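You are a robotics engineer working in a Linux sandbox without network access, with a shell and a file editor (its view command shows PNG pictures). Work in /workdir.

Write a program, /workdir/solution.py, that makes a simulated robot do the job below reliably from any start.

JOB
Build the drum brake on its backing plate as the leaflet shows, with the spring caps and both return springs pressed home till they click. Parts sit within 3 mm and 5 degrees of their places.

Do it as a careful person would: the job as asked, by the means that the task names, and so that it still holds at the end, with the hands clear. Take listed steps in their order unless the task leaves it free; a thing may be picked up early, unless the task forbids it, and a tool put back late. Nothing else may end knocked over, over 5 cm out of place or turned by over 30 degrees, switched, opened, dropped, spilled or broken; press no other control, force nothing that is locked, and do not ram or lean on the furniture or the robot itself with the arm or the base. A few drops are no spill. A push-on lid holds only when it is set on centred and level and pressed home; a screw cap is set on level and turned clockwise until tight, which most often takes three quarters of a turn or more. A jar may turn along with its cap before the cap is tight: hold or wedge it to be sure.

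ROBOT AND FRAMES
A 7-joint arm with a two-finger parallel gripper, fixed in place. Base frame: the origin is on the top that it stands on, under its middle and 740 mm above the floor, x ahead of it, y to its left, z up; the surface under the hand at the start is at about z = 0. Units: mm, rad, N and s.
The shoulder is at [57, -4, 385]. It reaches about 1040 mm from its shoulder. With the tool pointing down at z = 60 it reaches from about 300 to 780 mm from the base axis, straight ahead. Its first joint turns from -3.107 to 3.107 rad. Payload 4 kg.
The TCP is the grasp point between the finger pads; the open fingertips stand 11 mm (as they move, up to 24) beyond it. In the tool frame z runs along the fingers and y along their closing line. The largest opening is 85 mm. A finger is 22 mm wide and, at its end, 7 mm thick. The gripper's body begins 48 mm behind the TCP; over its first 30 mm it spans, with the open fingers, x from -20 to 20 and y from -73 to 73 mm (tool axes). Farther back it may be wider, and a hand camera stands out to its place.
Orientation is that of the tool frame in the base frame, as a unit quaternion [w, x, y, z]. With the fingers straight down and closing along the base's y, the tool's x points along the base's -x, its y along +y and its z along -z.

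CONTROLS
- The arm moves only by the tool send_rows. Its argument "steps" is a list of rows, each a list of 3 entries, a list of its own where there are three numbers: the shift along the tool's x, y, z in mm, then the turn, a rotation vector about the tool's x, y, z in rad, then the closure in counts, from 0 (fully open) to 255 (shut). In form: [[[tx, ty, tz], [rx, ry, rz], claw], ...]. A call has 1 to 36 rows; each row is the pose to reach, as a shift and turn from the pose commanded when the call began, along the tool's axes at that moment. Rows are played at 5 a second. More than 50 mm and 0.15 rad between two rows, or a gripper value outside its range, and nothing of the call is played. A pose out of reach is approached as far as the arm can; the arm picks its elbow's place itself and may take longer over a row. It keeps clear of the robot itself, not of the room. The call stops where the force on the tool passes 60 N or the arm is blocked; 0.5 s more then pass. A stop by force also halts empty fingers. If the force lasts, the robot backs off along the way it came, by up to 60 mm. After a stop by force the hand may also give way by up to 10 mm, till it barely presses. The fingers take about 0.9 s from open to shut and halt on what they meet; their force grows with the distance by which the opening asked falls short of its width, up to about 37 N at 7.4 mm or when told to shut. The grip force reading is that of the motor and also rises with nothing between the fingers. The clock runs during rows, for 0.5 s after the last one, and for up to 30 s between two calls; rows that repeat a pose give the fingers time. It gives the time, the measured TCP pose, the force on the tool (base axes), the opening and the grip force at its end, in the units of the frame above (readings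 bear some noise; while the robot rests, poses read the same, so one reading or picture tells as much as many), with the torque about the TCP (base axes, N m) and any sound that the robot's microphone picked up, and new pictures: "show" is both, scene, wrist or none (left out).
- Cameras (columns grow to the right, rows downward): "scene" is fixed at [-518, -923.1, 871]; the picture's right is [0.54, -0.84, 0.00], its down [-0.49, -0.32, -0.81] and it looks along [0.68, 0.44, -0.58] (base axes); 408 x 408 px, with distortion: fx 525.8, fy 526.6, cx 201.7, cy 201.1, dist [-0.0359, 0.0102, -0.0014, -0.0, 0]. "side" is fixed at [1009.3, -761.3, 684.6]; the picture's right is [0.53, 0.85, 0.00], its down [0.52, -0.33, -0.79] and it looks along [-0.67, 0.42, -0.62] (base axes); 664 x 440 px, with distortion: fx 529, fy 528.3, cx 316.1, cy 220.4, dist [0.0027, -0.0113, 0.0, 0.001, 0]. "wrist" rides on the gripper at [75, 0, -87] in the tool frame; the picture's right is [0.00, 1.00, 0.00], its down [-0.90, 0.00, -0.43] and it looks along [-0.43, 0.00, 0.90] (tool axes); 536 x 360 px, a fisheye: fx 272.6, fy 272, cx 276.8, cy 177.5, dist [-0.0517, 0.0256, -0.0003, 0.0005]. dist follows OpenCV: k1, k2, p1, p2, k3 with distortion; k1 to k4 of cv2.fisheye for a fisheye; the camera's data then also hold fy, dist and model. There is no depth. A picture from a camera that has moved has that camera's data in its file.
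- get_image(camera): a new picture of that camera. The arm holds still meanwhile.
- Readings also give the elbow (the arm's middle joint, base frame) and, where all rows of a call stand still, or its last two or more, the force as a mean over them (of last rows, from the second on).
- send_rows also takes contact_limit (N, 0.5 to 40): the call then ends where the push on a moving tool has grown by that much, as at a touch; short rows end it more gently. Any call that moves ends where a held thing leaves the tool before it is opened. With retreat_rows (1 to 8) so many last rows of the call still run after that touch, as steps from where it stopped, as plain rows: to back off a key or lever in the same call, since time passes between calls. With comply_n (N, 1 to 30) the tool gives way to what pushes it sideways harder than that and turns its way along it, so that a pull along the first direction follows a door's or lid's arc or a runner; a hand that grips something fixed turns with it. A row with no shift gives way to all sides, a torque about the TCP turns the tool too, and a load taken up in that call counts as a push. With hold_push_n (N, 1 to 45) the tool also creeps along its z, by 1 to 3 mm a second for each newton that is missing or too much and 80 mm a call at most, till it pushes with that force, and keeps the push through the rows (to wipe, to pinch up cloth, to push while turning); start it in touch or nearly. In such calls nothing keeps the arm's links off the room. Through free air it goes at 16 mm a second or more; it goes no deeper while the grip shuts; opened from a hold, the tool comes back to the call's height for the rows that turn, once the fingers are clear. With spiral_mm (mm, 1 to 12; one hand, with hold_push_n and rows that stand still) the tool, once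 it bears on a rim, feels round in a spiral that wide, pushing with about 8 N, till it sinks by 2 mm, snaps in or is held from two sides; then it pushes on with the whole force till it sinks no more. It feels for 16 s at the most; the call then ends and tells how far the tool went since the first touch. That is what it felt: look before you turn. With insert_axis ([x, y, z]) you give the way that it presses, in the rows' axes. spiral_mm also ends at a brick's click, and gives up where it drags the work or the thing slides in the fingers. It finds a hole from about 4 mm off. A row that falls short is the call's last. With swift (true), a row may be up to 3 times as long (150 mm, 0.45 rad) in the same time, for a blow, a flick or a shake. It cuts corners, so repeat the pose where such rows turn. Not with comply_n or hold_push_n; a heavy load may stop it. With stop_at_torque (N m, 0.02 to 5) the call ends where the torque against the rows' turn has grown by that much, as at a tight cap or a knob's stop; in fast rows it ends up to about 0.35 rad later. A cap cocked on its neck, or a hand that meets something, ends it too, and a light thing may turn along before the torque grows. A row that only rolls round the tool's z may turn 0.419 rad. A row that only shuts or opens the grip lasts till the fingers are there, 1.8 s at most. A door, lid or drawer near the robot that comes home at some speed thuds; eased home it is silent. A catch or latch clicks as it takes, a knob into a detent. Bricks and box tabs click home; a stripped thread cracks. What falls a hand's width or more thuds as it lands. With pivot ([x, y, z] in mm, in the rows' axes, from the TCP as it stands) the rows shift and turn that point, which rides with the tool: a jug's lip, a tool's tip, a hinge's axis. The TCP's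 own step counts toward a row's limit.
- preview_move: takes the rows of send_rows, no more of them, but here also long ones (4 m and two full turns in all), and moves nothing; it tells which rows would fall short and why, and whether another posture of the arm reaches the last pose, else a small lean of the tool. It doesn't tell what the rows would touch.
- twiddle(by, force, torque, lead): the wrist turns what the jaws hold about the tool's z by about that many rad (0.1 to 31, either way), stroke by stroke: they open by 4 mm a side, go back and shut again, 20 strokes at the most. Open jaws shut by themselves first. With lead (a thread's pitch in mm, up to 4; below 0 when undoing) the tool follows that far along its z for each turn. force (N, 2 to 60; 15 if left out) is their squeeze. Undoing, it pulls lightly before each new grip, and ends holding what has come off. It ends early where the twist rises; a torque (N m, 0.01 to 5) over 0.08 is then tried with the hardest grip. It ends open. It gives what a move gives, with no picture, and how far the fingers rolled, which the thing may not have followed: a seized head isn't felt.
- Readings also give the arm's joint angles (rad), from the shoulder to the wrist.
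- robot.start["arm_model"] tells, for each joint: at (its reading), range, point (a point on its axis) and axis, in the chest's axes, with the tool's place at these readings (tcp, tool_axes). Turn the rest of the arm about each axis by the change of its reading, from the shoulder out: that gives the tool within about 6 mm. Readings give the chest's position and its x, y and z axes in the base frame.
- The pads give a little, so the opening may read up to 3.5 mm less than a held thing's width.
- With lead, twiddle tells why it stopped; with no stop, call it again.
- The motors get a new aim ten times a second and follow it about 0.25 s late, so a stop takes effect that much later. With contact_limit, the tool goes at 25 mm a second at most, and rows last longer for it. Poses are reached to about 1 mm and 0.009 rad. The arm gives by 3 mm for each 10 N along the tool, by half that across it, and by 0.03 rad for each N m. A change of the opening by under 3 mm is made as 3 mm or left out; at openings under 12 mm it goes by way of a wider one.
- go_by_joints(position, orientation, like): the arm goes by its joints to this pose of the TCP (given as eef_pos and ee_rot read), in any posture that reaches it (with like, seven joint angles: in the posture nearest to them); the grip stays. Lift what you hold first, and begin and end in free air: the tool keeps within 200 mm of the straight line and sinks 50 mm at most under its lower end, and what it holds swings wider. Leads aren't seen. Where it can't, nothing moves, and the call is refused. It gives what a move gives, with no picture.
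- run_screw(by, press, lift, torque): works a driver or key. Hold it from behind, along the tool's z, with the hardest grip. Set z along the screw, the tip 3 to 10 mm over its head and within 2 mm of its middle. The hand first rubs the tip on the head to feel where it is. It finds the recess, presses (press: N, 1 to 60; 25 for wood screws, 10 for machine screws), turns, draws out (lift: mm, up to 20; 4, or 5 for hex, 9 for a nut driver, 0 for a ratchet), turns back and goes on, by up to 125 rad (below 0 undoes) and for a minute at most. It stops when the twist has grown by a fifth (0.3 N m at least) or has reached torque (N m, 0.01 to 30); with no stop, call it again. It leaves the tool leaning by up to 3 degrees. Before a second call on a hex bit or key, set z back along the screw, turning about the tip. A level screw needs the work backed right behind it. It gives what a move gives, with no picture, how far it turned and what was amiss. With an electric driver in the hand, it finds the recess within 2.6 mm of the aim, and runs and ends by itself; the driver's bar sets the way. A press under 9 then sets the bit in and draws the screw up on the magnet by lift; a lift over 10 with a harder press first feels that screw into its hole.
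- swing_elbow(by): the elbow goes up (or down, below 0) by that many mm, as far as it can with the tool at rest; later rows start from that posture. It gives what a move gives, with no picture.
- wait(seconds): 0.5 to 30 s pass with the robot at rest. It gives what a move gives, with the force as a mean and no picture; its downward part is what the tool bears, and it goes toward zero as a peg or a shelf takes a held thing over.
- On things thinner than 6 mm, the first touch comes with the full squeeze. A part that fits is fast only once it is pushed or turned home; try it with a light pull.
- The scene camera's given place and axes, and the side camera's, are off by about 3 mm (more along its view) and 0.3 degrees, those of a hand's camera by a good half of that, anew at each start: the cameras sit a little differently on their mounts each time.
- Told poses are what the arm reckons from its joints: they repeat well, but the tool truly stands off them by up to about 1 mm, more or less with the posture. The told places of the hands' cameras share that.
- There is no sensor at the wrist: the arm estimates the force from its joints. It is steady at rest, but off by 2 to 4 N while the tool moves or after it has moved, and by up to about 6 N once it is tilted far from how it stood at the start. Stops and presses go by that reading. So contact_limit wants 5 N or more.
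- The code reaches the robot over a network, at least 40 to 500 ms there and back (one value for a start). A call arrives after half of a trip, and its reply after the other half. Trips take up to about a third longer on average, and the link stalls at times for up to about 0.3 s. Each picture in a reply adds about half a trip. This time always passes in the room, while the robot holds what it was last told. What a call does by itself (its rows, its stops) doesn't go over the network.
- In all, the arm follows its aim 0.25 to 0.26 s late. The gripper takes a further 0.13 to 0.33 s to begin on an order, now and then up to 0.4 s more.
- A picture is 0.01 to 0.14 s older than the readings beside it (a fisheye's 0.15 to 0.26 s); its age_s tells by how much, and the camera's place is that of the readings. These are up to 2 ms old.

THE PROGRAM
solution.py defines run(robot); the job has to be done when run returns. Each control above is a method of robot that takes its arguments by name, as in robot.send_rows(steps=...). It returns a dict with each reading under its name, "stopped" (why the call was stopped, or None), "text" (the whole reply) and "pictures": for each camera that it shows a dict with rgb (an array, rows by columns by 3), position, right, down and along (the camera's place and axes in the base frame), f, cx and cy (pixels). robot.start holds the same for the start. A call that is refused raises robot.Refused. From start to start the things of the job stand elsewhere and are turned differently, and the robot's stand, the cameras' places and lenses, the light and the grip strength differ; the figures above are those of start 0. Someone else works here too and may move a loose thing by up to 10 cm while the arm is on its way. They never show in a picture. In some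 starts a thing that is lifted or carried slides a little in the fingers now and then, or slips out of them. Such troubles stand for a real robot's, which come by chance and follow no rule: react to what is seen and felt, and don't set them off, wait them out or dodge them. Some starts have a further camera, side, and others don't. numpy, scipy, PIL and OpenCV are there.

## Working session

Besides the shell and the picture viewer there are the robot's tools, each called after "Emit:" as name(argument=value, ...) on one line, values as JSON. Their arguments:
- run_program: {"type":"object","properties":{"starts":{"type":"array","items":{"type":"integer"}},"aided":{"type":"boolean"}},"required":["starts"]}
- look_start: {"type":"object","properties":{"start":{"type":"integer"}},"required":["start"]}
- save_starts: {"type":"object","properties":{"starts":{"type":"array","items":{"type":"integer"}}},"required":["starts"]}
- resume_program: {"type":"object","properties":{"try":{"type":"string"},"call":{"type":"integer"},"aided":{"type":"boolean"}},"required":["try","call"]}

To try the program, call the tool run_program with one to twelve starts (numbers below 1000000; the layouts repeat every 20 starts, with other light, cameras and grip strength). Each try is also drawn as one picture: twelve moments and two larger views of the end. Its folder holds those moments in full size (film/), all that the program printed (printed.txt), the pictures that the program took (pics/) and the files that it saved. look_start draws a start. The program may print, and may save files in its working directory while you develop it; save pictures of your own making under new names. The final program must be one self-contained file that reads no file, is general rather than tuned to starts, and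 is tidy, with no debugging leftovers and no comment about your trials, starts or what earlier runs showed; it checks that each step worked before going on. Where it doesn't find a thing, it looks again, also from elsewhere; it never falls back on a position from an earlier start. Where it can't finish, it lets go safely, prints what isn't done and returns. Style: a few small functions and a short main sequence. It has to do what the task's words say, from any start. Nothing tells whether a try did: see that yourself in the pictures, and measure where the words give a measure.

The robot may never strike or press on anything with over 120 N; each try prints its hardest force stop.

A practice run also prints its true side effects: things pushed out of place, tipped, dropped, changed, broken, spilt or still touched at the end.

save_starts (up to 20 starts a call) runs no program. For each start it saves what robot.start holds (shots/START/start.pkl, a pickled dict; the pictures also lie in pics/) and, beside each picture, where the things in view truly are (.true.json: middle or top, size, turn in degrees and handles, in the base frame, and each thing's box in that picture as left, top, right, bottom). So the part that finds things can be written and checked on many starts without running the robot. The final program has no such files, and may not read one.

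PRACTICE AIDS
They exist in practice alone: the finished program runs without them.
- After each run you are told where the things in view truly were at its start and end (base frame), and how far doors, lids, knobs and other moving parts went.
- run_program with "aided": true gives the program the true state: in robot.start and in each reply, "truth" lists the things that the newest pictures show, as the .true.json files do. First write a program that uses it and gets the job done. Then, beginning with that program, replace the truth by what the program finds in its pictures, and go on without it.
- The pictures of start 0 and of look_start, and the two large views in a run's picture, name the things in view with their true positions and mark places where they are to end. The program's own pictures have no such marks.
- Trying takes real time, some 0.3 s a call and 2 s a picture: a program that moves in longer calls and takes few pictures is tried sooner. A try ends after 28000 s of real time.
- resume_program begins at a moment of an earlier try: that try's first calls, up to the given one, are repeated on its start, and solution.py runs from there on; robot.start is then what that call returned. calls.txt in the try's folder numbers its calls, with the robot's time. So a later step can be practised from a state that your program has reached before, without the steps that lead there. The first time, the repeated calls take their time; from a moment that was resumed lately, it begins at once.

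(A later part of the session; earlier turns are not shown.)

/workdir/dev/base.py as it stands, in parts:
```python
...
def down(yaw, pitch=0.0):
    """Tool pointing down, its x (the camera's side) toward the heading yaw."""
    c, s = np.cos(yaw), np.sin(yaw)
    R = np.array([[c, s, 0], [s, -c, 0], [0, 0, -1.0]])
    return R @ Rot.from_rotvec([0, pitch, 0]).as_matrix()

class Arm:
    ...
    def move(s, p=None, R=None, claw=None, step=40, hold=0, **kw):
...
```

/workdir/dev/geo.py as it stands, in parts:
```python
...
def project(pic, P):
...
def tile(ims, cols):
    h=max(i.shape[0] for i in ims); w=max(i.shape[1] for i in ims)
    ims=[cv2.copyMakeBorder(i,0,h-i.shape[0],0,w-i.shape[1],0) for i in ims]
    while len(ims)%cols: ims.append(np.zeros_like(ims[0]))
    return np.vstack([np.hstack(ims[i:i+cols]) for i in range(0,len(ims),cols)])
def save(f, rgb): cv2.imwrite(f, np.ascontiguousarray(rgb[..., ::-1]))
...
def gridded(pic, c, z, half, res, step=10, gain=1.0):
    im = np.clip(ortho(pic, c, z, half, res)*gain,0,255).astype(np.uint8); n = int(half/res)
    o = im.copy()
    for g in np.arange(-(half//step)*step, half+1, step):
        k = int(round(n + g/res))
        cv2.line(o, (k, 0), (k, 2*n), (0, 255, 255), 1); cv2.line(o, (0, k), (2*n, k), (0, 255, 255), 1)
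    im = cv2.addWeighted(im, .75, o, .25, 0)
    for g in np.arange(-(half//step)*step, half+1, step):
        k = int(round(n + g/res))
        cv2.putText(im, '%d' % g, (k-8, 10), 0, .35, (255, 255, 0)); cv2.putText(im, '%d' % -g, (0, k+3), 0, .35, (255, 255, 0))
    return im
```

View /workdir/pics/a1.png

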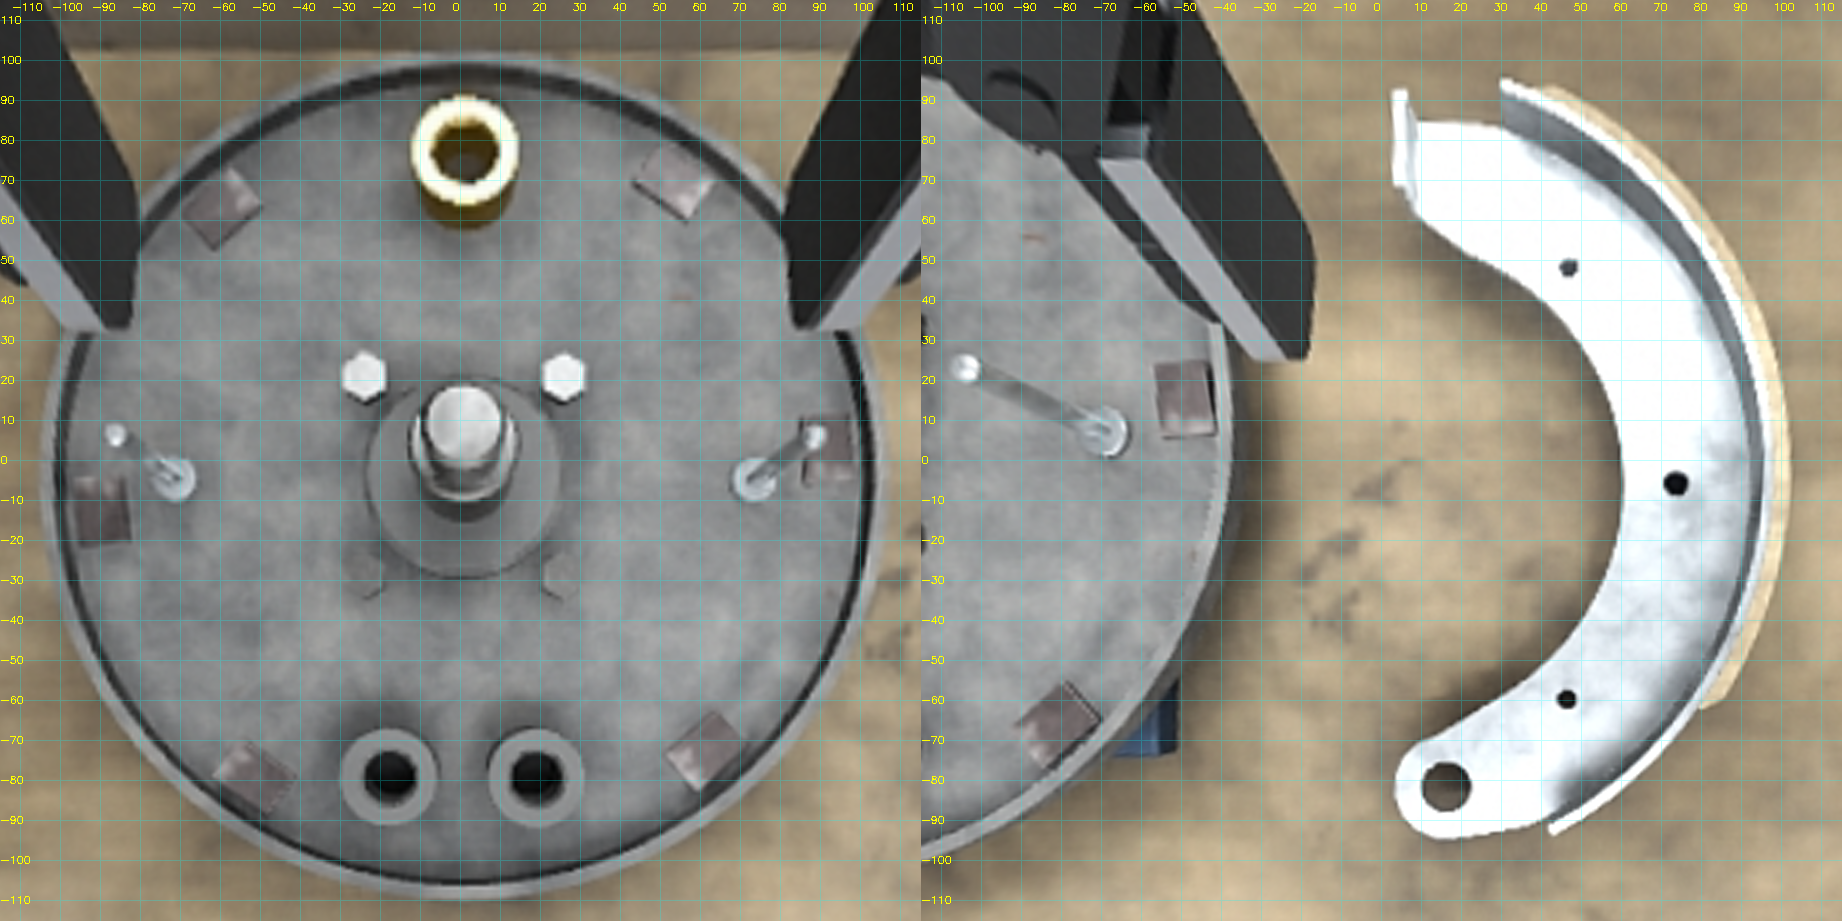

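```bash
cd /workdir; cat > dev/ba.py <<'EOF'
import sys; sys.path.insert(0,'dev')
from geo import *
from scipy.optimize import least_squares
from scipy.ndimage import map_coordinates, gaussian_filter1d
def corrected(pic, e):
    A = np.array([pic['right'], pic['down'], pic['along']], float)
    U,_,V=np.linalg.svd(A); A=U@V
    q = dict(pic); q['position'] = pic['position'] + A.T @ e[:3]
    B = Rot.from_rotvec(e[3:]*1e-3).as_matrix().T @ A
    q['right'], q['down'], q['along'] = B
    return q
def circ(c, r, n=36, a0=0, a1=360):
    a = np.radians(a0 + (np.arange(n)+.5)*(a1-a0)/n); N = np.stack([np.cos(a), np.sin(a), 0*a], 1)
    return np.array(c) + r*N, np.stack([-N[:,1], N[:,0], 0*a], 1)
def line(p, q, n=8):
    p=np.array(p,float);q=np.array(q,float); t=(np.arange(n)+.5)/n
    return p+t[:,None]*(q-p), np.tile((q-p)/np.linalg.norm(q-p),(n,1))
fm = np.zeros((360,536),np.uint8)
cv2.fillPoly(fm,[np.array([[0,360],[50,290],[130,250],[165,205],[195,205],[197,250],[180,310],[185,345],[372,345],[372,310],[358,250],[360,205],[392,205],[425,250],[536,290],[536,360]])],1)
def measure(pic, P, T, reach):
    u = project(pic, P); t = project(pic, P + .1*T) - u; t /= np.linalg.norm(t,axis=1)[:,None]
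    n = np.stack([-t[:,1], t[:,0]], 1); s = np.arange(-reach-1, reach+1.01, .25)
    im = pic['rgb'].astype(np.float32); prof=0
    for k in (-1,0,1):
        q = (u[:,None] + s[None,:,None]*n[:,None] + k*t[:,None]).astype(np.float32)
        prof = prof + cv2.remap(im, q[...,0], q[...,1], cv2.INTER_CUBIC)/3
    g = np.linalg.norm(gaussian_filter1d(prof, 2, axis=1, order=1), axis=2)*4
    gg = g*np.exp(-.5*(s/reach)**2); gg[:, :4]=0; gg[:,-4:]=0
    pk=(g[:,1:-1]>=g[:,:-2])&(g[:,1:-1]>=g[:,2:]); gg[:,1:-1]*=pk
    i = np.clip(gg.argmax(1),1,len(s)-2); j=np.arange(len(u))
    a,b,c=g[j,i-1],g[j,i],g[j,i+1]
    d = s[i] + .25*np.clip(.5*(a-c)/(a-2*b+c-1e-9),-1,1)
    ui=np.round(u).astype(int); ok=(ui[:,0]>20)&(ui[:,0]<516)&(ui[:,1]>4)&(ui[:,1]<355)
    ok[ok]&=fm[ui[ok,1],ui[ok,0]]==0
    return u + d[:,None]*n, n, ok&(gg[j,i]>0)&(b>6)
def bundle(pics, model, par, e0, free_cam=True, reaches=(5,3,2,1.5,1.5), fixed=()):
    names=[k for k in par if k not in fixed]; x=np.r_[e0,[par[k] for k in names],np.zeros(6*len(pics))]; m=len(names)
    def unpack(x): return x[:6] if free_cam else np.array(e0), {**par, **dict(zip(names,x[6:6+m]))}, x[6+m:].reshape(-1,6)
    def geo(p):
        M=model(p); return np.vstack([a for a,b in M.values()]), np.vstack([b for a,b in M.values()]), np.concatenate([[k]*len(a) for k,(a,b) in M.items()])
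    x0=x.copy()
    for reach in reaches:
        e,p,d=unpack(x); P,T,lab=geo(p)
        ms=[measure(corrected(pic,e+d[i]),P,T,reach) for i,pic in enumerate(pics)]
        def res(x):
            e,p,d=unpack(x); P,T,_=geo(p)
            r=[(((project(corrected(pic,e+d[i]),P)-u)*n).sum(1))[ok]/.3 for i,(pic,(u,n,ok)) in enumerate(zip(pics,ms))]
            return np.concatenate(r+[(d/np.array([.2,.2,.2,1,1,1])).ravel(), x[:6]/np.array([2,2,2,3,3,3]), (x[6:6+m]-x0[6:6+m])/5])
        x=least_squares(res,x,loss='cauchy',f_scale=1.5,max_nfev=15).x
    e,p,d=unpack(x); P,T,lab=geo(p)
    for k in dict.fromkeys(lab):
        r=np.concatenate([(((project(corrected(pic,e+d[i]),P)-u)*n).sum(1))[ok&(lab==k)] for i,(pic,(u,n,ok)) in enumerate(zip(pics,ms))])
        if len(r): print('   %-10s n %4d mad %.2f'%(k,len(r),np.median(abs(r))))
    print('cam',np.round(e,2)); print({k:round(float(v),2) for k,v in p.items()}); print(np.round(d,2))
    return e,p,[corrected(pic,e+d[i]) for i,pic in enumerate(pics)],P
def overlay(pic,P,c,half,s):
    u0=np.round(project(pic,c)); im=cv2.getRectSubPix(pic['rgb'],(2*half[0]+1,2*half[1]+1),(float(u0[0]),float(u0[1])))
    im=cv2.resize(im,None,fx=s,fy=s,interpolation=cv2.INTER_CUBIC)
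    for u in (project(pic,P)-u0+half+.5)*s-.5: cv2.circle(im,(int(u[0]*16),int(u[1]*16)),16,(255,0,255),-1,cv2.LINE_AA,4)
    return im[::-1,::-1].copy()
EOF
cat > dev/f1.py <<'EOF'
from ba import *
L=pickle.load(open('dev/survey.pkl','rb')); W=lambda i:L[i][1]['pictures']['wrist']
def model(p):
    c=np.array([p['x'],p['y'],0]); o=lambda x,y,z:c+Rot.from_euler('z',p['a']*1e-3).apply([x,y,z])
    return dict(rim=circ(o(0,0,p['zr']),p['ro'],90),rimi=circ(o(0,0,p['zr']),p['ri'],90),
      bush=circ(o(0,p['by'],p['bz']),p['bro']),bushi=circ(o(0,p['by'],p['bz']-p['bch']),p['bri']),
      bl=circ(o(-p['ax'],p['ay'],p['az']),p['aro']),br=circ(o(p['ax'],p['ay'],p['az']),p['aro']),
      bli=circ(o(-p['ax'],p['ay'],p['azi']),p['ari']),bri=circ(o(p['ax'],p['ay'],p['azi']),p['ari']),
      hub=circ(o(0,0,p['hz']),p['hr']),fl=circ(o(0,0,p['fz']),p['fr']),
      pl=circ(o(-p['px'],p['py'],p['pz']),p['pr'],20),pr=circ(o(p['px'],p['py'],p['pz']),p['pr'],20))
par=dict(x=370,y=-345,a=0,zr=39,ro=108,ri=105,by=76,bz=49,bro=13,bri=8,bch=0.5,ax=18,ay=-76,az=49,aro=12,azi=48,ari=6.5,hz=82,hr=7.5,fz=41,fr=25,px=76,py=0,pz=36,pr=5.5)
pics=[W(i) for i in range(9)]
e,p,cp,P=bundle(pics,model,par,np.zeros(6),reaches=(6,5,4,3,2,1.5,1.5))
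pickle.dump(e,open('dev/e9.pkl','wb'))
save('pics/a1.png',tile([overlay(cp[0],P,[370,-345,45],np.array([140,140]),3),overlay(cp[8],P,[370,-365,45],np.array([160,140]),3)],2))
EOF
time python3 dev/f1.py
```

```text
   rim        n  677 mad 0.07
   rimi       n  677 mad 0.07
   bush       n  323 mad 0.15
   bushi      n  321 mad 0.20
   bl         n  314 mad 0.14
   br         n  297 mad 0.15
   bli        n  324 mad 0.13
   bri        n  313 mad 0.14
   hub        n  312 mad 0.15
   fl         n  273 mad 0.15
   pl         n  154 mad 0.24
   pr         n  156 mad 0.18
cam [-0.16  2.07  1.18 -1.05  3.3  -2.93]
{'x': 370.29, 'y': -344.95, 'a': -0.61, 'zr': 39.23, 'ro': 104.81, 'ri': 104.81, 'by': 78.44, 'bz': 45.98, 'bro': 12.95, 'bri': 8.18, 'bch': 0.11, 'ax': 18.08, 'ay': -76.36, 'az': 48.5, 'aro': 11.82, 'azi': 47.5, 'ari': 6.34, 'hz': 81.44, 'hr': 7.52, 'fz': 41.28, 'fr': 24.1, 'px': 75.46, 'py': -0.14, 'pz': 35.46, 'pr': 5.61}
[[-0.01 -0.03 -0.13 -0.16  0.09  0.76]
 [ 0.15  0.08 -0.14 -0.24  0.   -0.07]
 [ 0.04 -0.07  0.02 -0.64  0.08  0.3 ]
 [-0.04  0.06 -0.14  0.05 -0.49 -0.03]
 [-0.07 -0.06 -0.12  0.13  0.07  0.14]
 [ 0.01 -0.04  0.15 -0.18  0.03  0.06]
 [-0.02  0.14  0.22  0.39  0.48  0.03]
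 [ 0.01  0.01  0.04 -0.09  0.54 -0.71]
 [-0.05 -0.04  0.16  3.57 -0.57 -0.89]]
real	0m21.602s
user	0m27.478s
sys	0m0.371s
```

View /workdir/pics/a1.png

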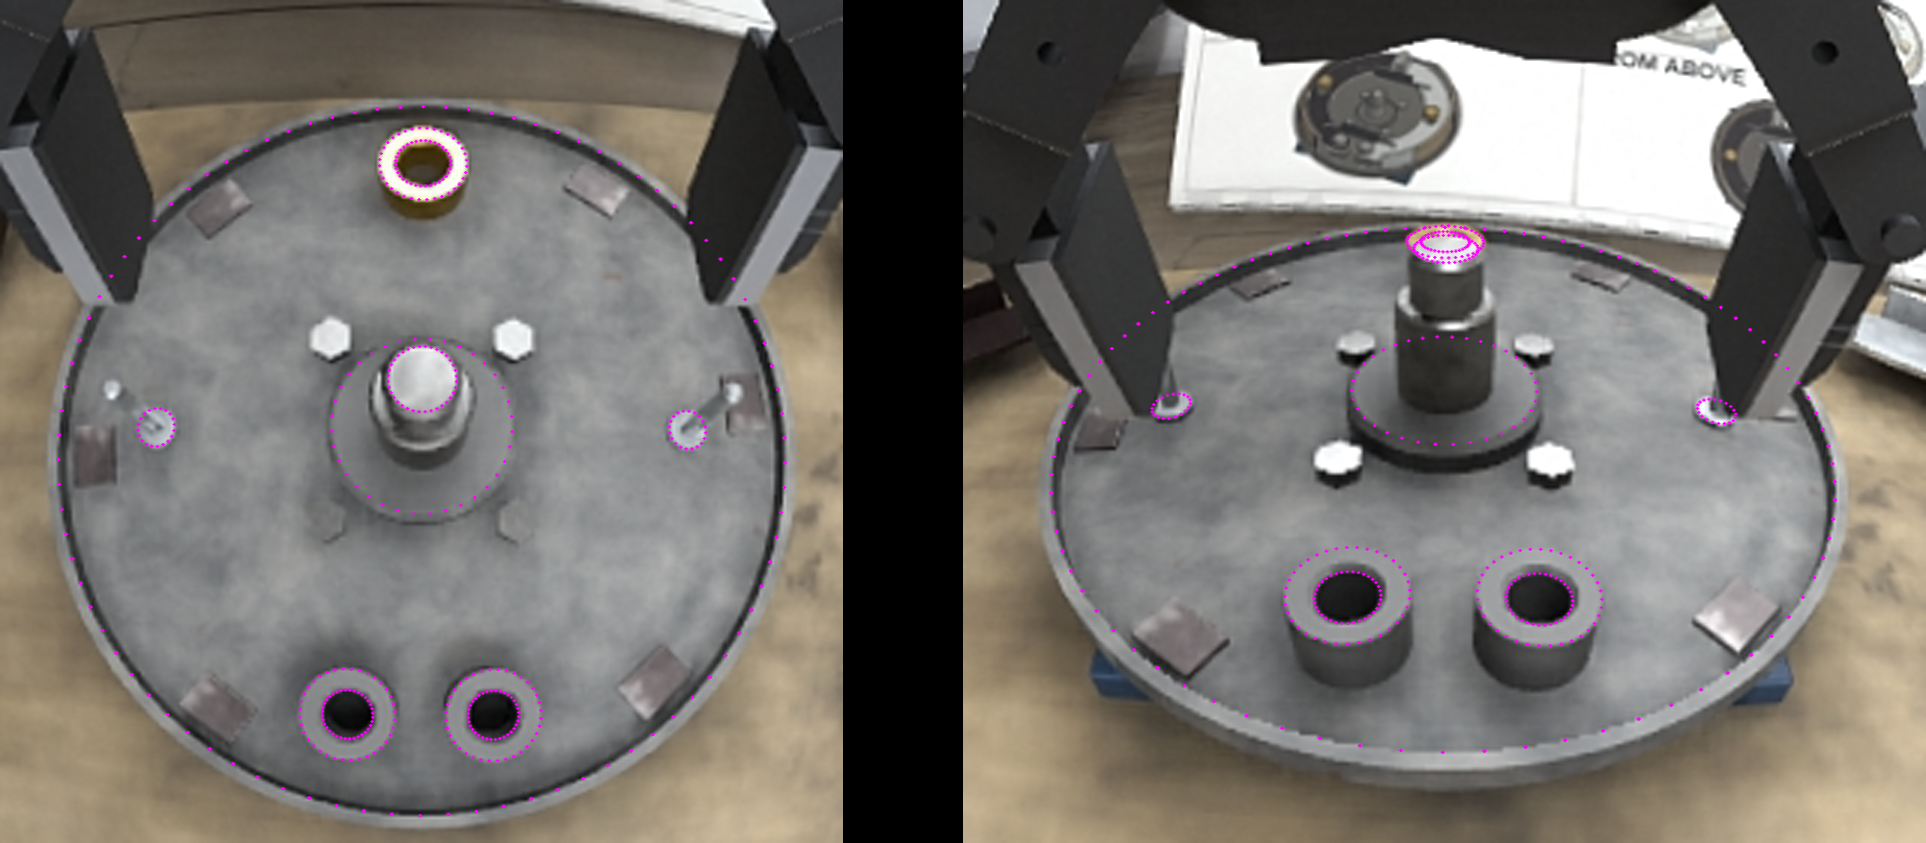

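```bash
cd /workdir; cat > dev/f2.py <<'EOF'
from ba import *
L=pickle.load(open('dev/survey.pkl','rb')); W=lambda i:L[i][1]['pictures']['wrist']
e0=pickle.load(open('dev/e9.pkl','rb'))
ims=[]
for sg,x0,idx in ((1,508,range(16,21)),(-1,232,range(11,16))):
    def model(p):
        def T(pt):
            P,t=pt; m=np.array([sg,1,1]); return P*m+[p['x'],p['y'],0], t*m
        zw=p['zw']
        return {k:T(v) for k,v in dict(
          eye=circ([p['ex'],p['ey'],zw],p['er']), h0=circ([p['h0x'],p['h0y'],zw],p['h0r'],16),
          h1=circ([p['h1x'],p['h1y'],zw],p['hr'],12),h2=circ([p['h2x'],p['h2y'],zw],p['hr'],12),
          eyeo=circ([p['ex'],p['ey'],zw],p['eor'],20,120,270),
          inner=circ([p['ix'],p['iy'],zw],p['ir'],30,-45,45),
          rimi=circ([0,0,p['zt']],p['rr'],60,-60,68), lin=circ([0,0,p['zl']],p['lr'],50,-32 if sg>0 else -55,60 if sg>0 else 55),
          rimo=circ([0,0,p['zt']],p['rro'],50,-60,60)).items()}
    par=dict(x=x0,y=-345,zw=29.5,ex=18,ey=-76.5,er=6.3,h0x=75.5,h0y=0,h0r=3.2,h1x=48,h1y=54,h2x=48,h2y=-54,hr=2.4,eor=13,ix=0,iy=0,ir=62,zt=42,rr=92,zl=41,lr=100,rro=95)
    pics=[W(i) for i in idx]
    e,p,cp,P=bundle(pics,model,par,e0,free_cam=False,reaches=(4,3,2,1.5,1.5))
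    ims.append(overlay(cp[1],P,[x0+sg*50,-350,30],np.array([110,150]),3))
    ims.append(gridded(cp[1],[p['x']+sg*50,p['y']],p['zw'],100,0.225,gain=1 if sg>0 else 2)[:,200:-200])
save('pics/a1.png',tile(ims,2)[:, :])
save('pics/a1.png',np.hstack([cv2.copyMakeBorder(i,0,903-i.shape[0],0,0,0) for i in ims]))
EOF
time python3 dev/f2.py
```

```text
   eye        n  115 mad 0.39
   h0         n   31 mad 0.31
   h1         n   17 mad 0.52
   h2         n   23 mad 0.51
   eyeo       n   52 mad 0.75
   inner      n   87 mad 0.61
   rimi       n  210 mad 0.74
   lin        n  200 mad 0.48
   rimo       n  189 mad 0.64
cam [-0.16  2.07  1.18 -1.05  3.3  -2.93]
{'x': 509.25, 'y': -346.81, 'zw': 29.43, 'ex': 17.22, 'ey': -74.15, 'er': 4.12, 'h0x': 73.54, 'h0y': 2.18, 'h0r': 4.89, 'h1x': 45.0, 'h1y': 59.8, 'h2x': 47.38, 'h2y': -51.78, 'hr': 3.62, 'eor': 14.06, 'ix': -3.52, 'iy': 1.89, 'ir': 64.88, 'zt': 37.64, 'rr': 92.52, 'zl': 38.3, 'lr': 96.35, 'rro': 94.04}
[[-9.000e-02  1.300e-01 -1.600e-01 -7.100e-01 -5.000e-02  6.200e-01]
 [ 2.000e-02  8.000e-02  7.000e-02 -6.900e-01  2.700e-01 -3.800e-01]
 [ 6.000e-02  0.000e+00  6.000e-02  6.000e-02  1.800e-01  8.000e-02]
 [-2.000e-02 -9.000e-02  9.200e-01 -6.000e-02  3.000e-01 -1.307e+01]
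 [ 9.700e-01  4.680e+00 -9.000e-02  1.348e+01  2.200e-01 -3.821e+01]]
   eye        n   80 mad 0.52
   h0         n   79 mad 0.35
   h1         n   16 mad 0.27
   h2         n   20 mad 0.38
   eyeo       n   52 mad 0.61
   inner      n   58 mad 0.74
   rimi       n  211 mad 0.45
   lin        n  219 mad 0.45
   rimo       n  191 mad 0.66
cam [-0.16  2.07  1.18 -1.05  3.3  -2.93]
{'x': 227.91, 'y': -350.12, 'zw': 27.31, 'ex': 12.81, 'ey': -72.56, 'er': 5.29, 'h0x': 71.43, 'h0y': -1.98, 'h0r': 0.07, 'h1x': 51.68, 'h1y': 61.92, 'h2x': 57.55, 'h2y': -52.55, 'hr': 16.33, 'eor': 11.84, 'ix': -18.43, 'iy': 4.78, 'ir': 74.38, 'zt': 40.03, 'rr': 90.48, 'zl': 38.36, 'lr': 94.79, 'rro': 92.6}
[[-0.07 -0.08  0.01  0.07  0.32 -8.19]
 [-0.21  0.09 -0.22 -0.3  -0.64 -1.13]
 [-0.05  0.1   0.29 -0.19 -0.21  1.26]
 [ 0.03 -0.03  3.19  0.14  0.23  0.96]
 [ 0.06  0.01 -2.27  2.78  0.97  0.24]]
real	0m14.450s
user	0m25.968s
sys	0m0.339s
```

View /workdir/pics/a1.png

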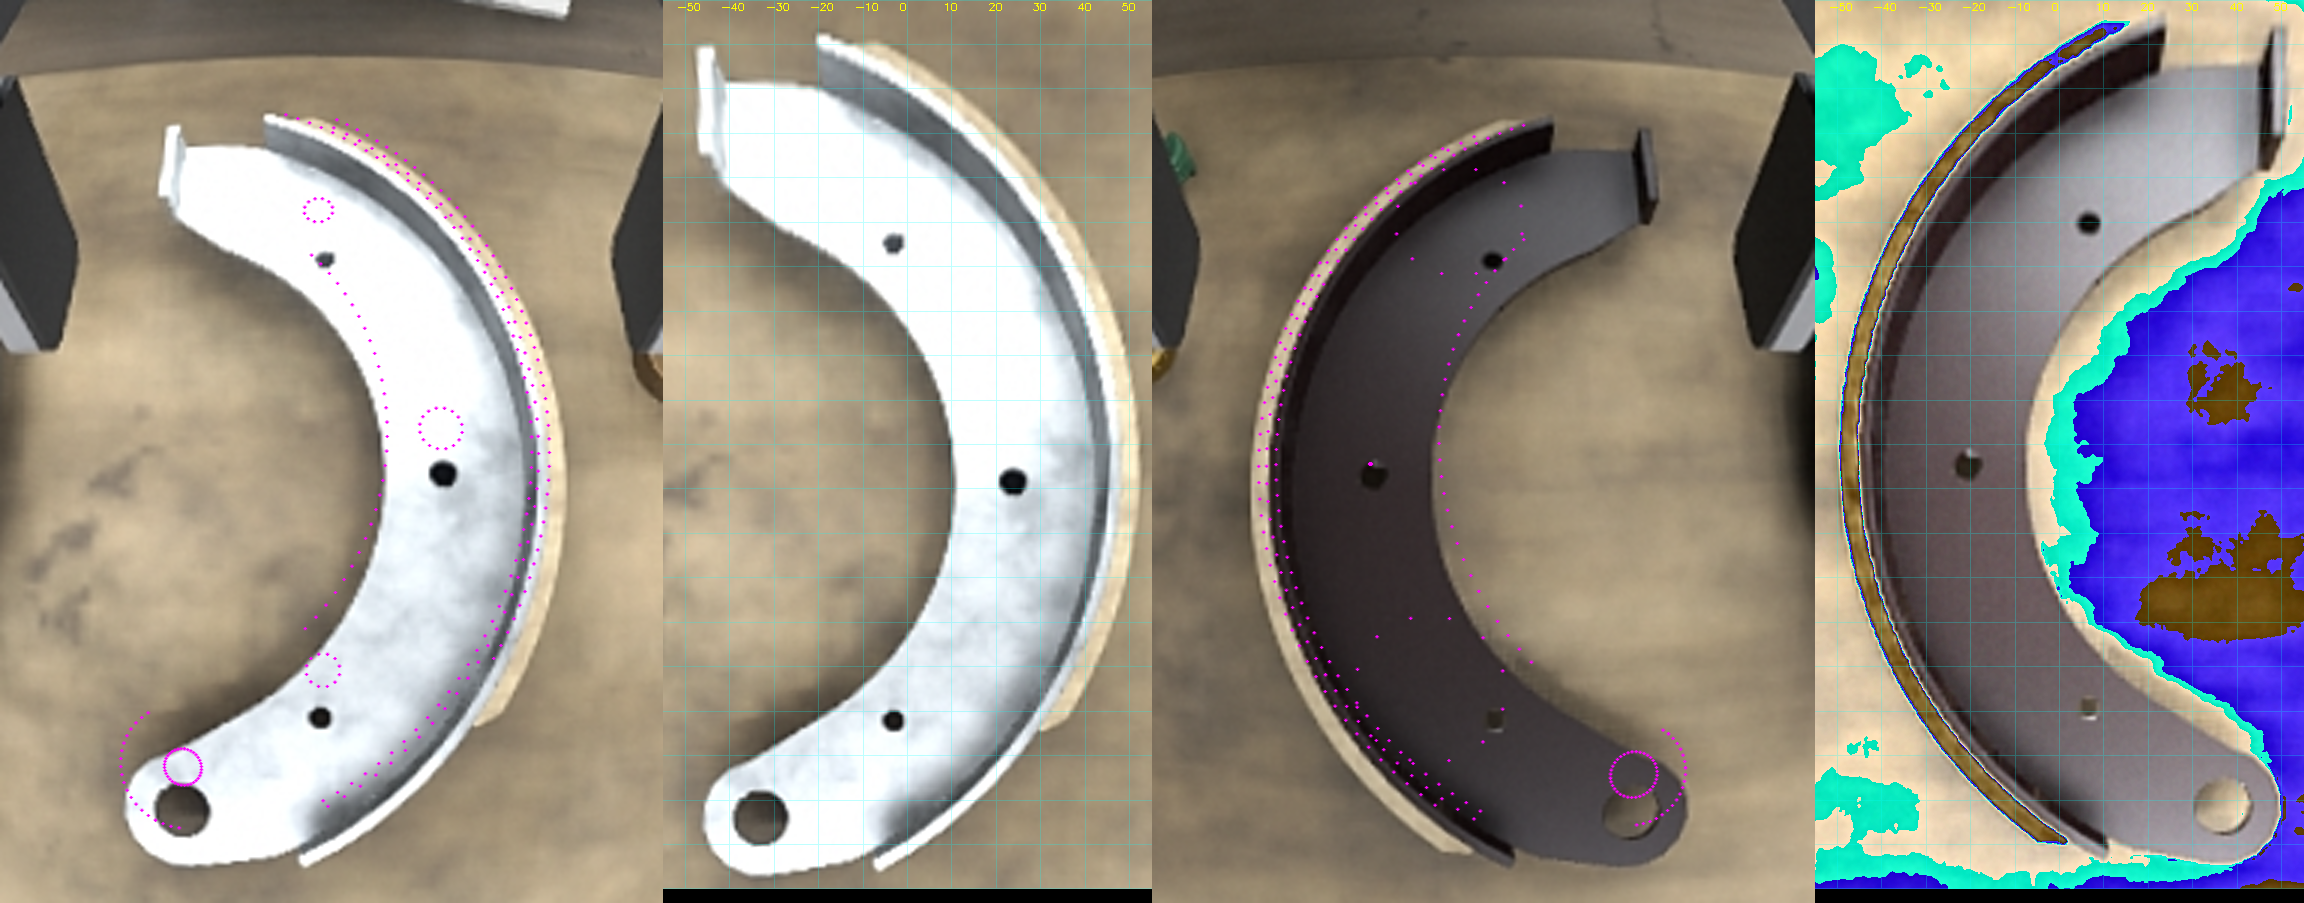

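```bash
cd /workdir; sed -i 's/ortho(pic, c, z, half, res)\*gain/ortho(pic, c, z, half, res)*float(gain)/' dev/geo.py
sed -i 's/y=-345,zw=29.5/y=-355,zw=29/; s/(1,508,range(16,21)),(-1,232,range(11,16))/(1,508,range(16,21)),(-1,232,range(11,16))/; s/rr=92,zl=41,lr=100,rro=95/rr=93,zl=41,lr=100,rro=96/' dev/f2.py; time python3 dev/f2.py
```

```text
   eye        n  180 mad 0.10
   h0         n   80 mad 0.10
   h1         n   60 mad 0.11
   h2         n   60 mad 0.12
   eyeo       n  100 mad 0.08
   inner      n  150 mad 0.11
   rimi       n  258 mad 0.11
   lin        n  237 mad 0.09
   rimo       n  219 mad 0.10
cam [-0.16  2.07  1.18 -1.05  3.3  -2.93]
{'x': 508.57, 'y': -354.81, 'zw': 28.34, 'ex': 17.68, 'ey': -76.22, 'er': 6.18, 'h0x': 74.84, 'h0y': -0.1, 'h0r': 3.0, 'h1x': 47.87, 'h1y': 53.97, 'h2x': 47.74, 'h2y': -54.19, 'hr': 2.25, 'eor': 12.9, 'ix': -0.1, 'iy': -0.06, 'ir': 61.8, 'zt': 41.49, 'rr': 93.56, 'zl': 40.95, 'lr': 99.78, 'rro': 93.56}
[[ 0.03  0.26  0.16 -0.46 -0.41 -0.  ]
 [-0.19  0.2  -0.   -0.38 -0.32  0.09]
 [-0.01  0.14 -0.04 -0.34  0.    0.04]
 [ 0.11  0.25  0.03  0.24  0.2  -0.35]
 [ 0.13 -0.15 -0.11 -1.34  0.66  0.14]]
   eye        n  175 mad 0.24
   h0         n   80 mad 0.19
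   h1         n   60 mad 0.11
   h2         n   60 mad 0.20
   eyeo       n  100 mad 0.13
   inner      n  144 mad 0.28
   rimi       n  255 mad 0.13
   lin        n  238 mad 0.08
   rimo       n  232 mad 0.13
cam [-0.16  2.07  1.18 -1.05  3.3  -2.93]
{'x': 232.57, 'y': -355.14, 'zw': 28.17, 'ex': 18.44, 'ey': -76.18, 'er': 6.4, 'h0x': 75.33, 'h0y': 0.1, 'h0r': 2.96, 'h1x': 48.23, 'h1y': 54.2, 'h2x': 48.42, 'h2y': -54.02, 'hr': 2.3, 'eor': 12.9, 'ix': -0.6, 'iy': -0.12, 'ir': 62.76, 'zt': 41.25, 'rr': 93.89, 'zl': 40.75, 'lr': 100.35, 'rro': 96.43}
[[-0.07  0.02  0.04 -0.86 -0.17  2.31]
 [-0.12  0.18 -0.17  0.04 -0.36 -0.2 ]
 [-0.03  0.2   0.11 -0.51 -0.36  0.13]
 [-0.02  0.07  0.24  0.1  -0.3  -0.07]
 [-0.06 -0.01 -0.18 -0.12  1.87  2.85]]
real	0m11.534s
user	0m18.008s
sys	0m0.432s
```

View /workdir/pics/a1.png

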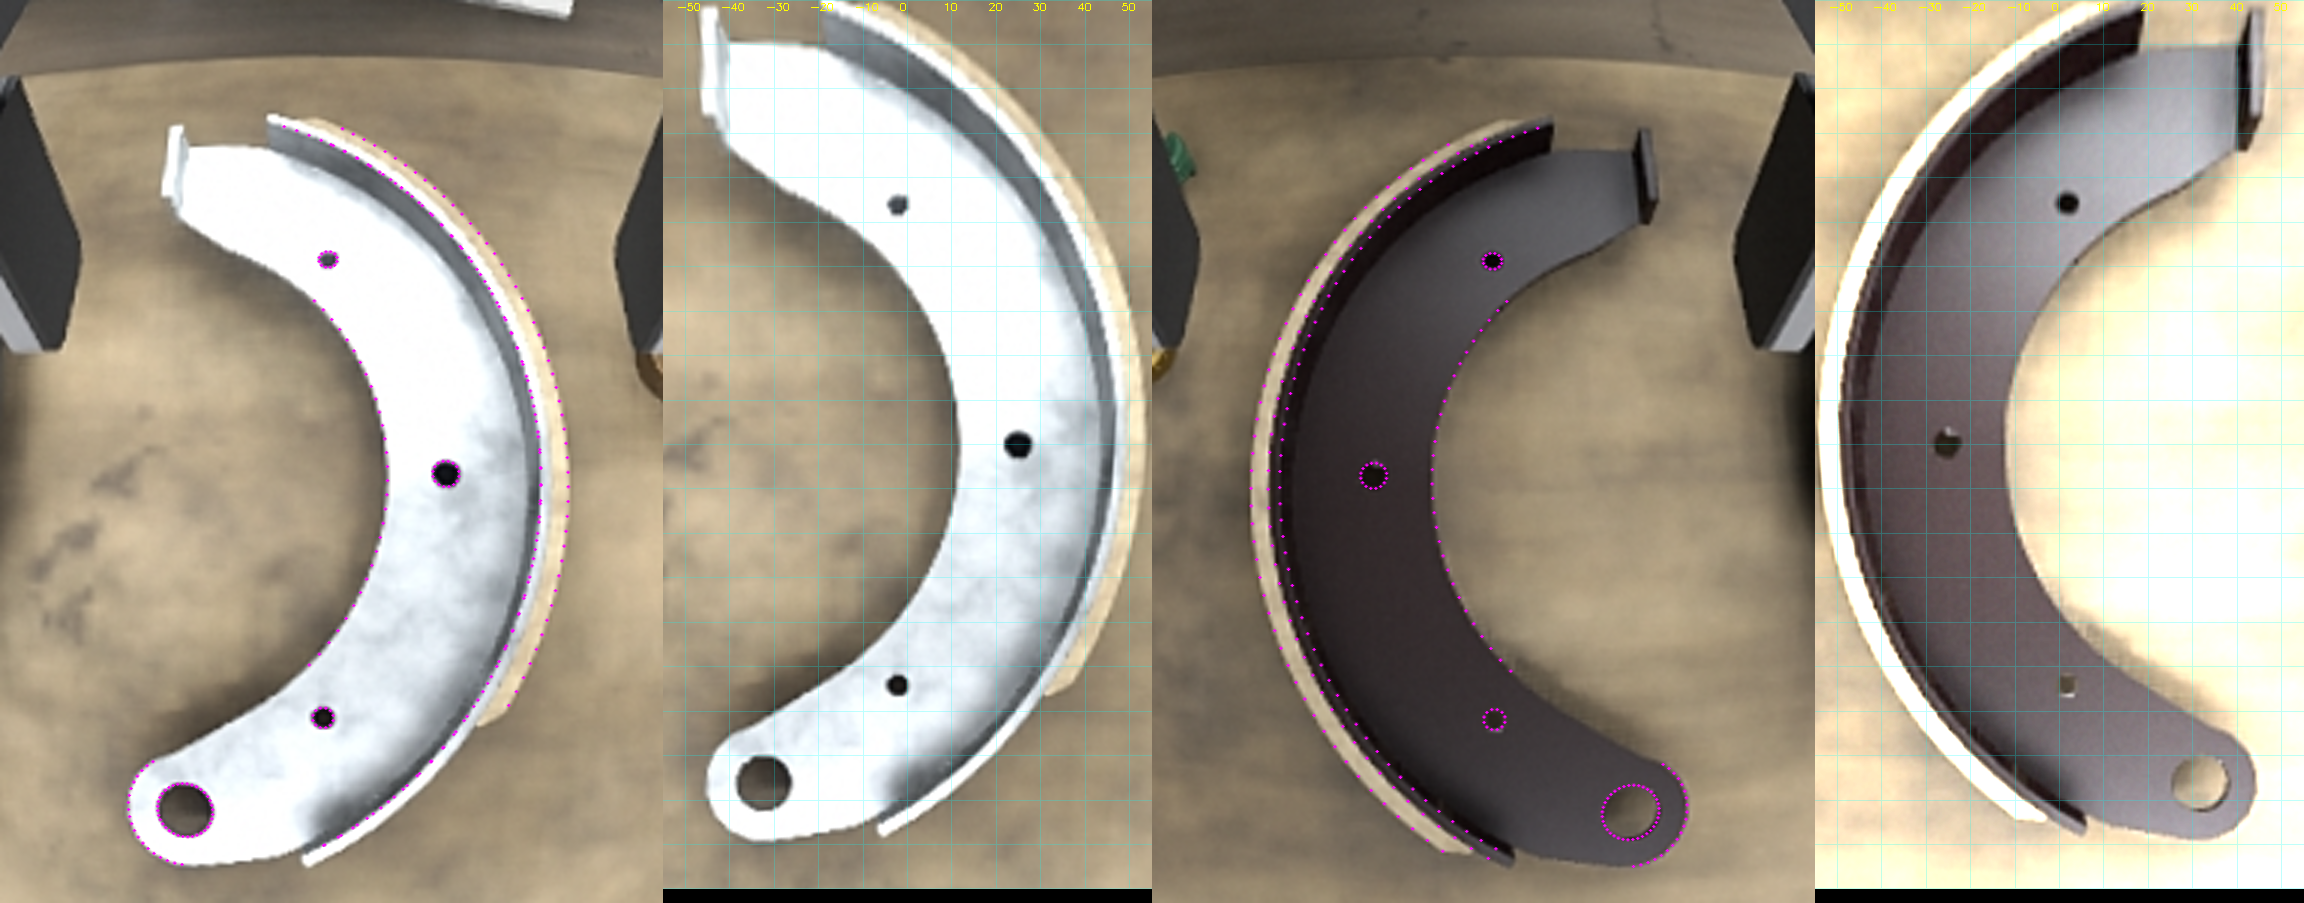

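```bash
cd /workdir; cat >> dev/geo.py <<'EOF'
def vplane(pic, c, z0, z1, half, res, d=None, gain=1.0):
    c=np.array([c[0],c[1],0.]); 
    if d is None:
        v=c[:2]-pic['position'][:2]; d=np.array([v[1],-v[0],0]); d/=np.linalg.norm(d)
    xs=np.arange(-half,half+1e-6,res); zs=np.arange(z1,z0-1e-6,-res); X,Z=np.meshgrid(xs,zs)
    P=c+X[...,None]*np.array(d)+Z[...,None]*[0,0,1]
    uv=project(pic,P).astype(np.float32); im=cv2.remap(pic['rgb'],uv[...,0],uv[...,1],cv2.INTER_CUBIC)
    im=np.clip(im*float(gain),0,255).astype(np.uint8); o=im.copy()
    for x in np.arange(-(half//5)*5,half+1,5):
        k=int(round((x+half)/res)); cv2.line(o,(k,0),(k,9999),(0,255,255))
    for z in np.arange(np.ceil(z0/5)*5,z1+1,5):
        k=int(round((z1-z)/res)); cv2.line(o,(0,k),(9999,k),(0,255,255))
    im=cv2.addWeighted(im,.75,o,.25,0)
    for x in np.arange(-(half//5)*5,half+1,5): cv2.putText(im,'%d'%x,(int((x+half)/res)-8,10),0,.35,(255,255,0))
    for z in np.arange(np.ceil(z0/5)*5,z1+1,5): cv2.putText(im,'%d'%z,(0,int((z1-z)/res)+3),0,.35,(255,255,0))
    return im
EOF
cat > dev/f3.py <<'EOF'
from ba import *
L=pickle.load(open('dev/survey.pkl','rb')); e0=pickle.load(open('dev/e9.pkl','rb'))
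W=lambda i:corrected(L[i][1]['pictures']['wrist'],e0)
r=0.1
a=[vplane(W(24),[675,-260],5,55,22,r,[0,-1,0]),vplane(W(24),[650,-320],5,55,22,r),vplane(W(27),[90,-260],5,55,22,r,gain=1.5),vplane(W(27),[90,-317],5,55,22,r)]
b=[vplane(W(10),[295,-345],30,80,22,r),vplane(W(29),[65,-422],5,55,66,r,[0,-1,0],gain=1.4)]
save('pics/a1.png',tile([np.hstack(a),np.hstack(b)],1))
EOF
python3 dev/f3.py
```

```text
(no output)
```

View /workdir/pics/a1.png

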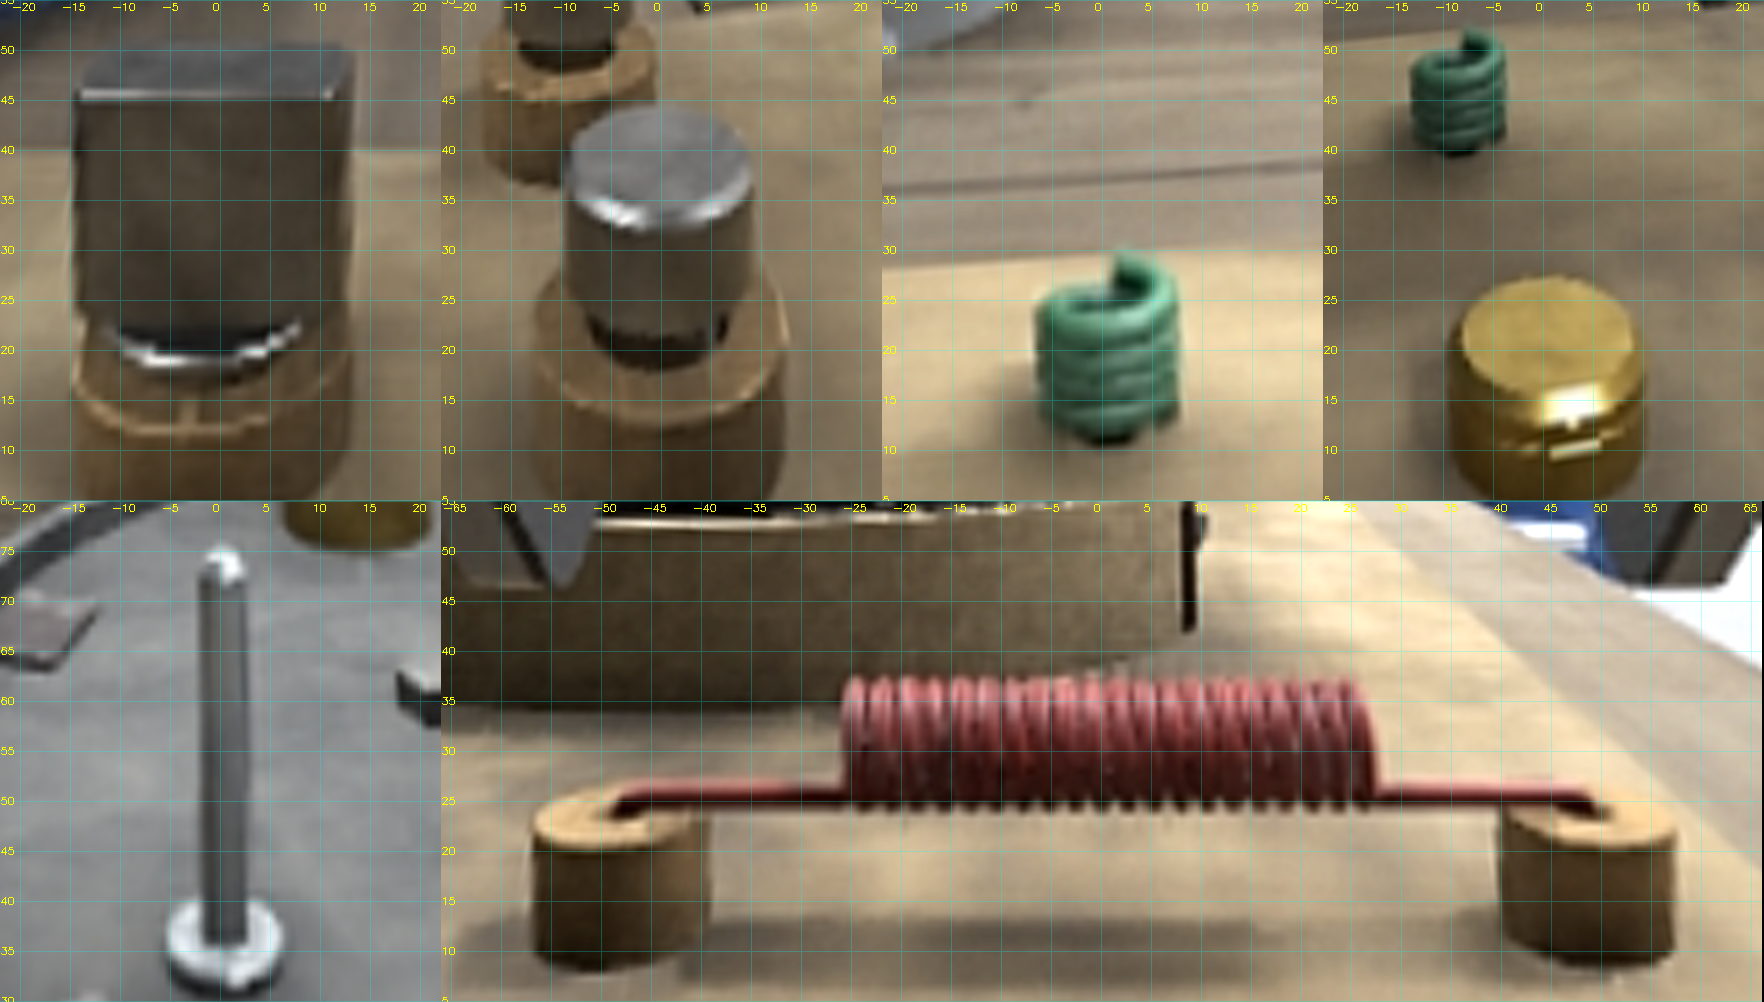

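```bash
cd /workdir; cat > dev/e3.py <<'EOF'
def run(robot):
    a = Arm(robot)
    np.set_printoptions(precision=2, suppress=True)
    def quat(R): x,y,z,w = Rot.from_matrix(R).as_quat(); return [w,x,y,z]
    def err(p, R): return np.r_[a.p - p, 1e3*Rot.from_matrix(a.R @ R.T).as_rotvec()]
    def rel(d, hold=0, n=1, **kw):
        d = R.T @ np.array(d, float)
        rows = [[(d*k/n).tolist(), [0,0,0], 0] for k in range(1, n+1)]
        a.last = robot.send_rows(steps=rows + [rows[-1]]*hold, **kw)
    R = down(-np.pi/2); p = np.array([370, -345, 180.])
    a.last = robot.go_by_joints(position=p.tolist(), orientation=quat(R), like=[-0.84, .7, 0, 1.8, 0, .7, -.73])
    print(a.last['text']); print('gbj', err(p, R))
    for k in range(3):
        rel([0,0,0]); print('still', err(p, R), a.last['time'], a.last['contact_force'])
    for d in ([.3,0,0],)*4 + ([-.3,0,0],)*4 + ([0,.3,0],)*4 + ([0,-.3,0],)*4:
        p = p + d; rel(d); print(d, err(p, R), a.last['contact_force'])
    for d in ([70,0,0],[0,0,-30],[0,0,-30],[0,0,30],[0,-70,0],[0,0,-30],[0,0,30],[-140,70,0],[0,0,-10],[0,0,-10],[0,0,-10]):
        p = p + d; rel(d, n=4); print(d, err(p, R), a.last['contact_force'])
        rel([0,0,0], hold=2); print('   ', err(p, R), a.last['contact_force'])
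    for k in range(5):
        a.move(p, R); print('fix', err(p, R))
    for k in range(3):
        p = p + [0,0,-5]; rel([0,0,-5], contact_limit=6); print('cl', err(p, R), a.last['stopped'], a.last['time'])
    print(a.last['text'])
EOF
cat dev/base.py dev/e3.py > solution.py
```

```text
(no output)
```

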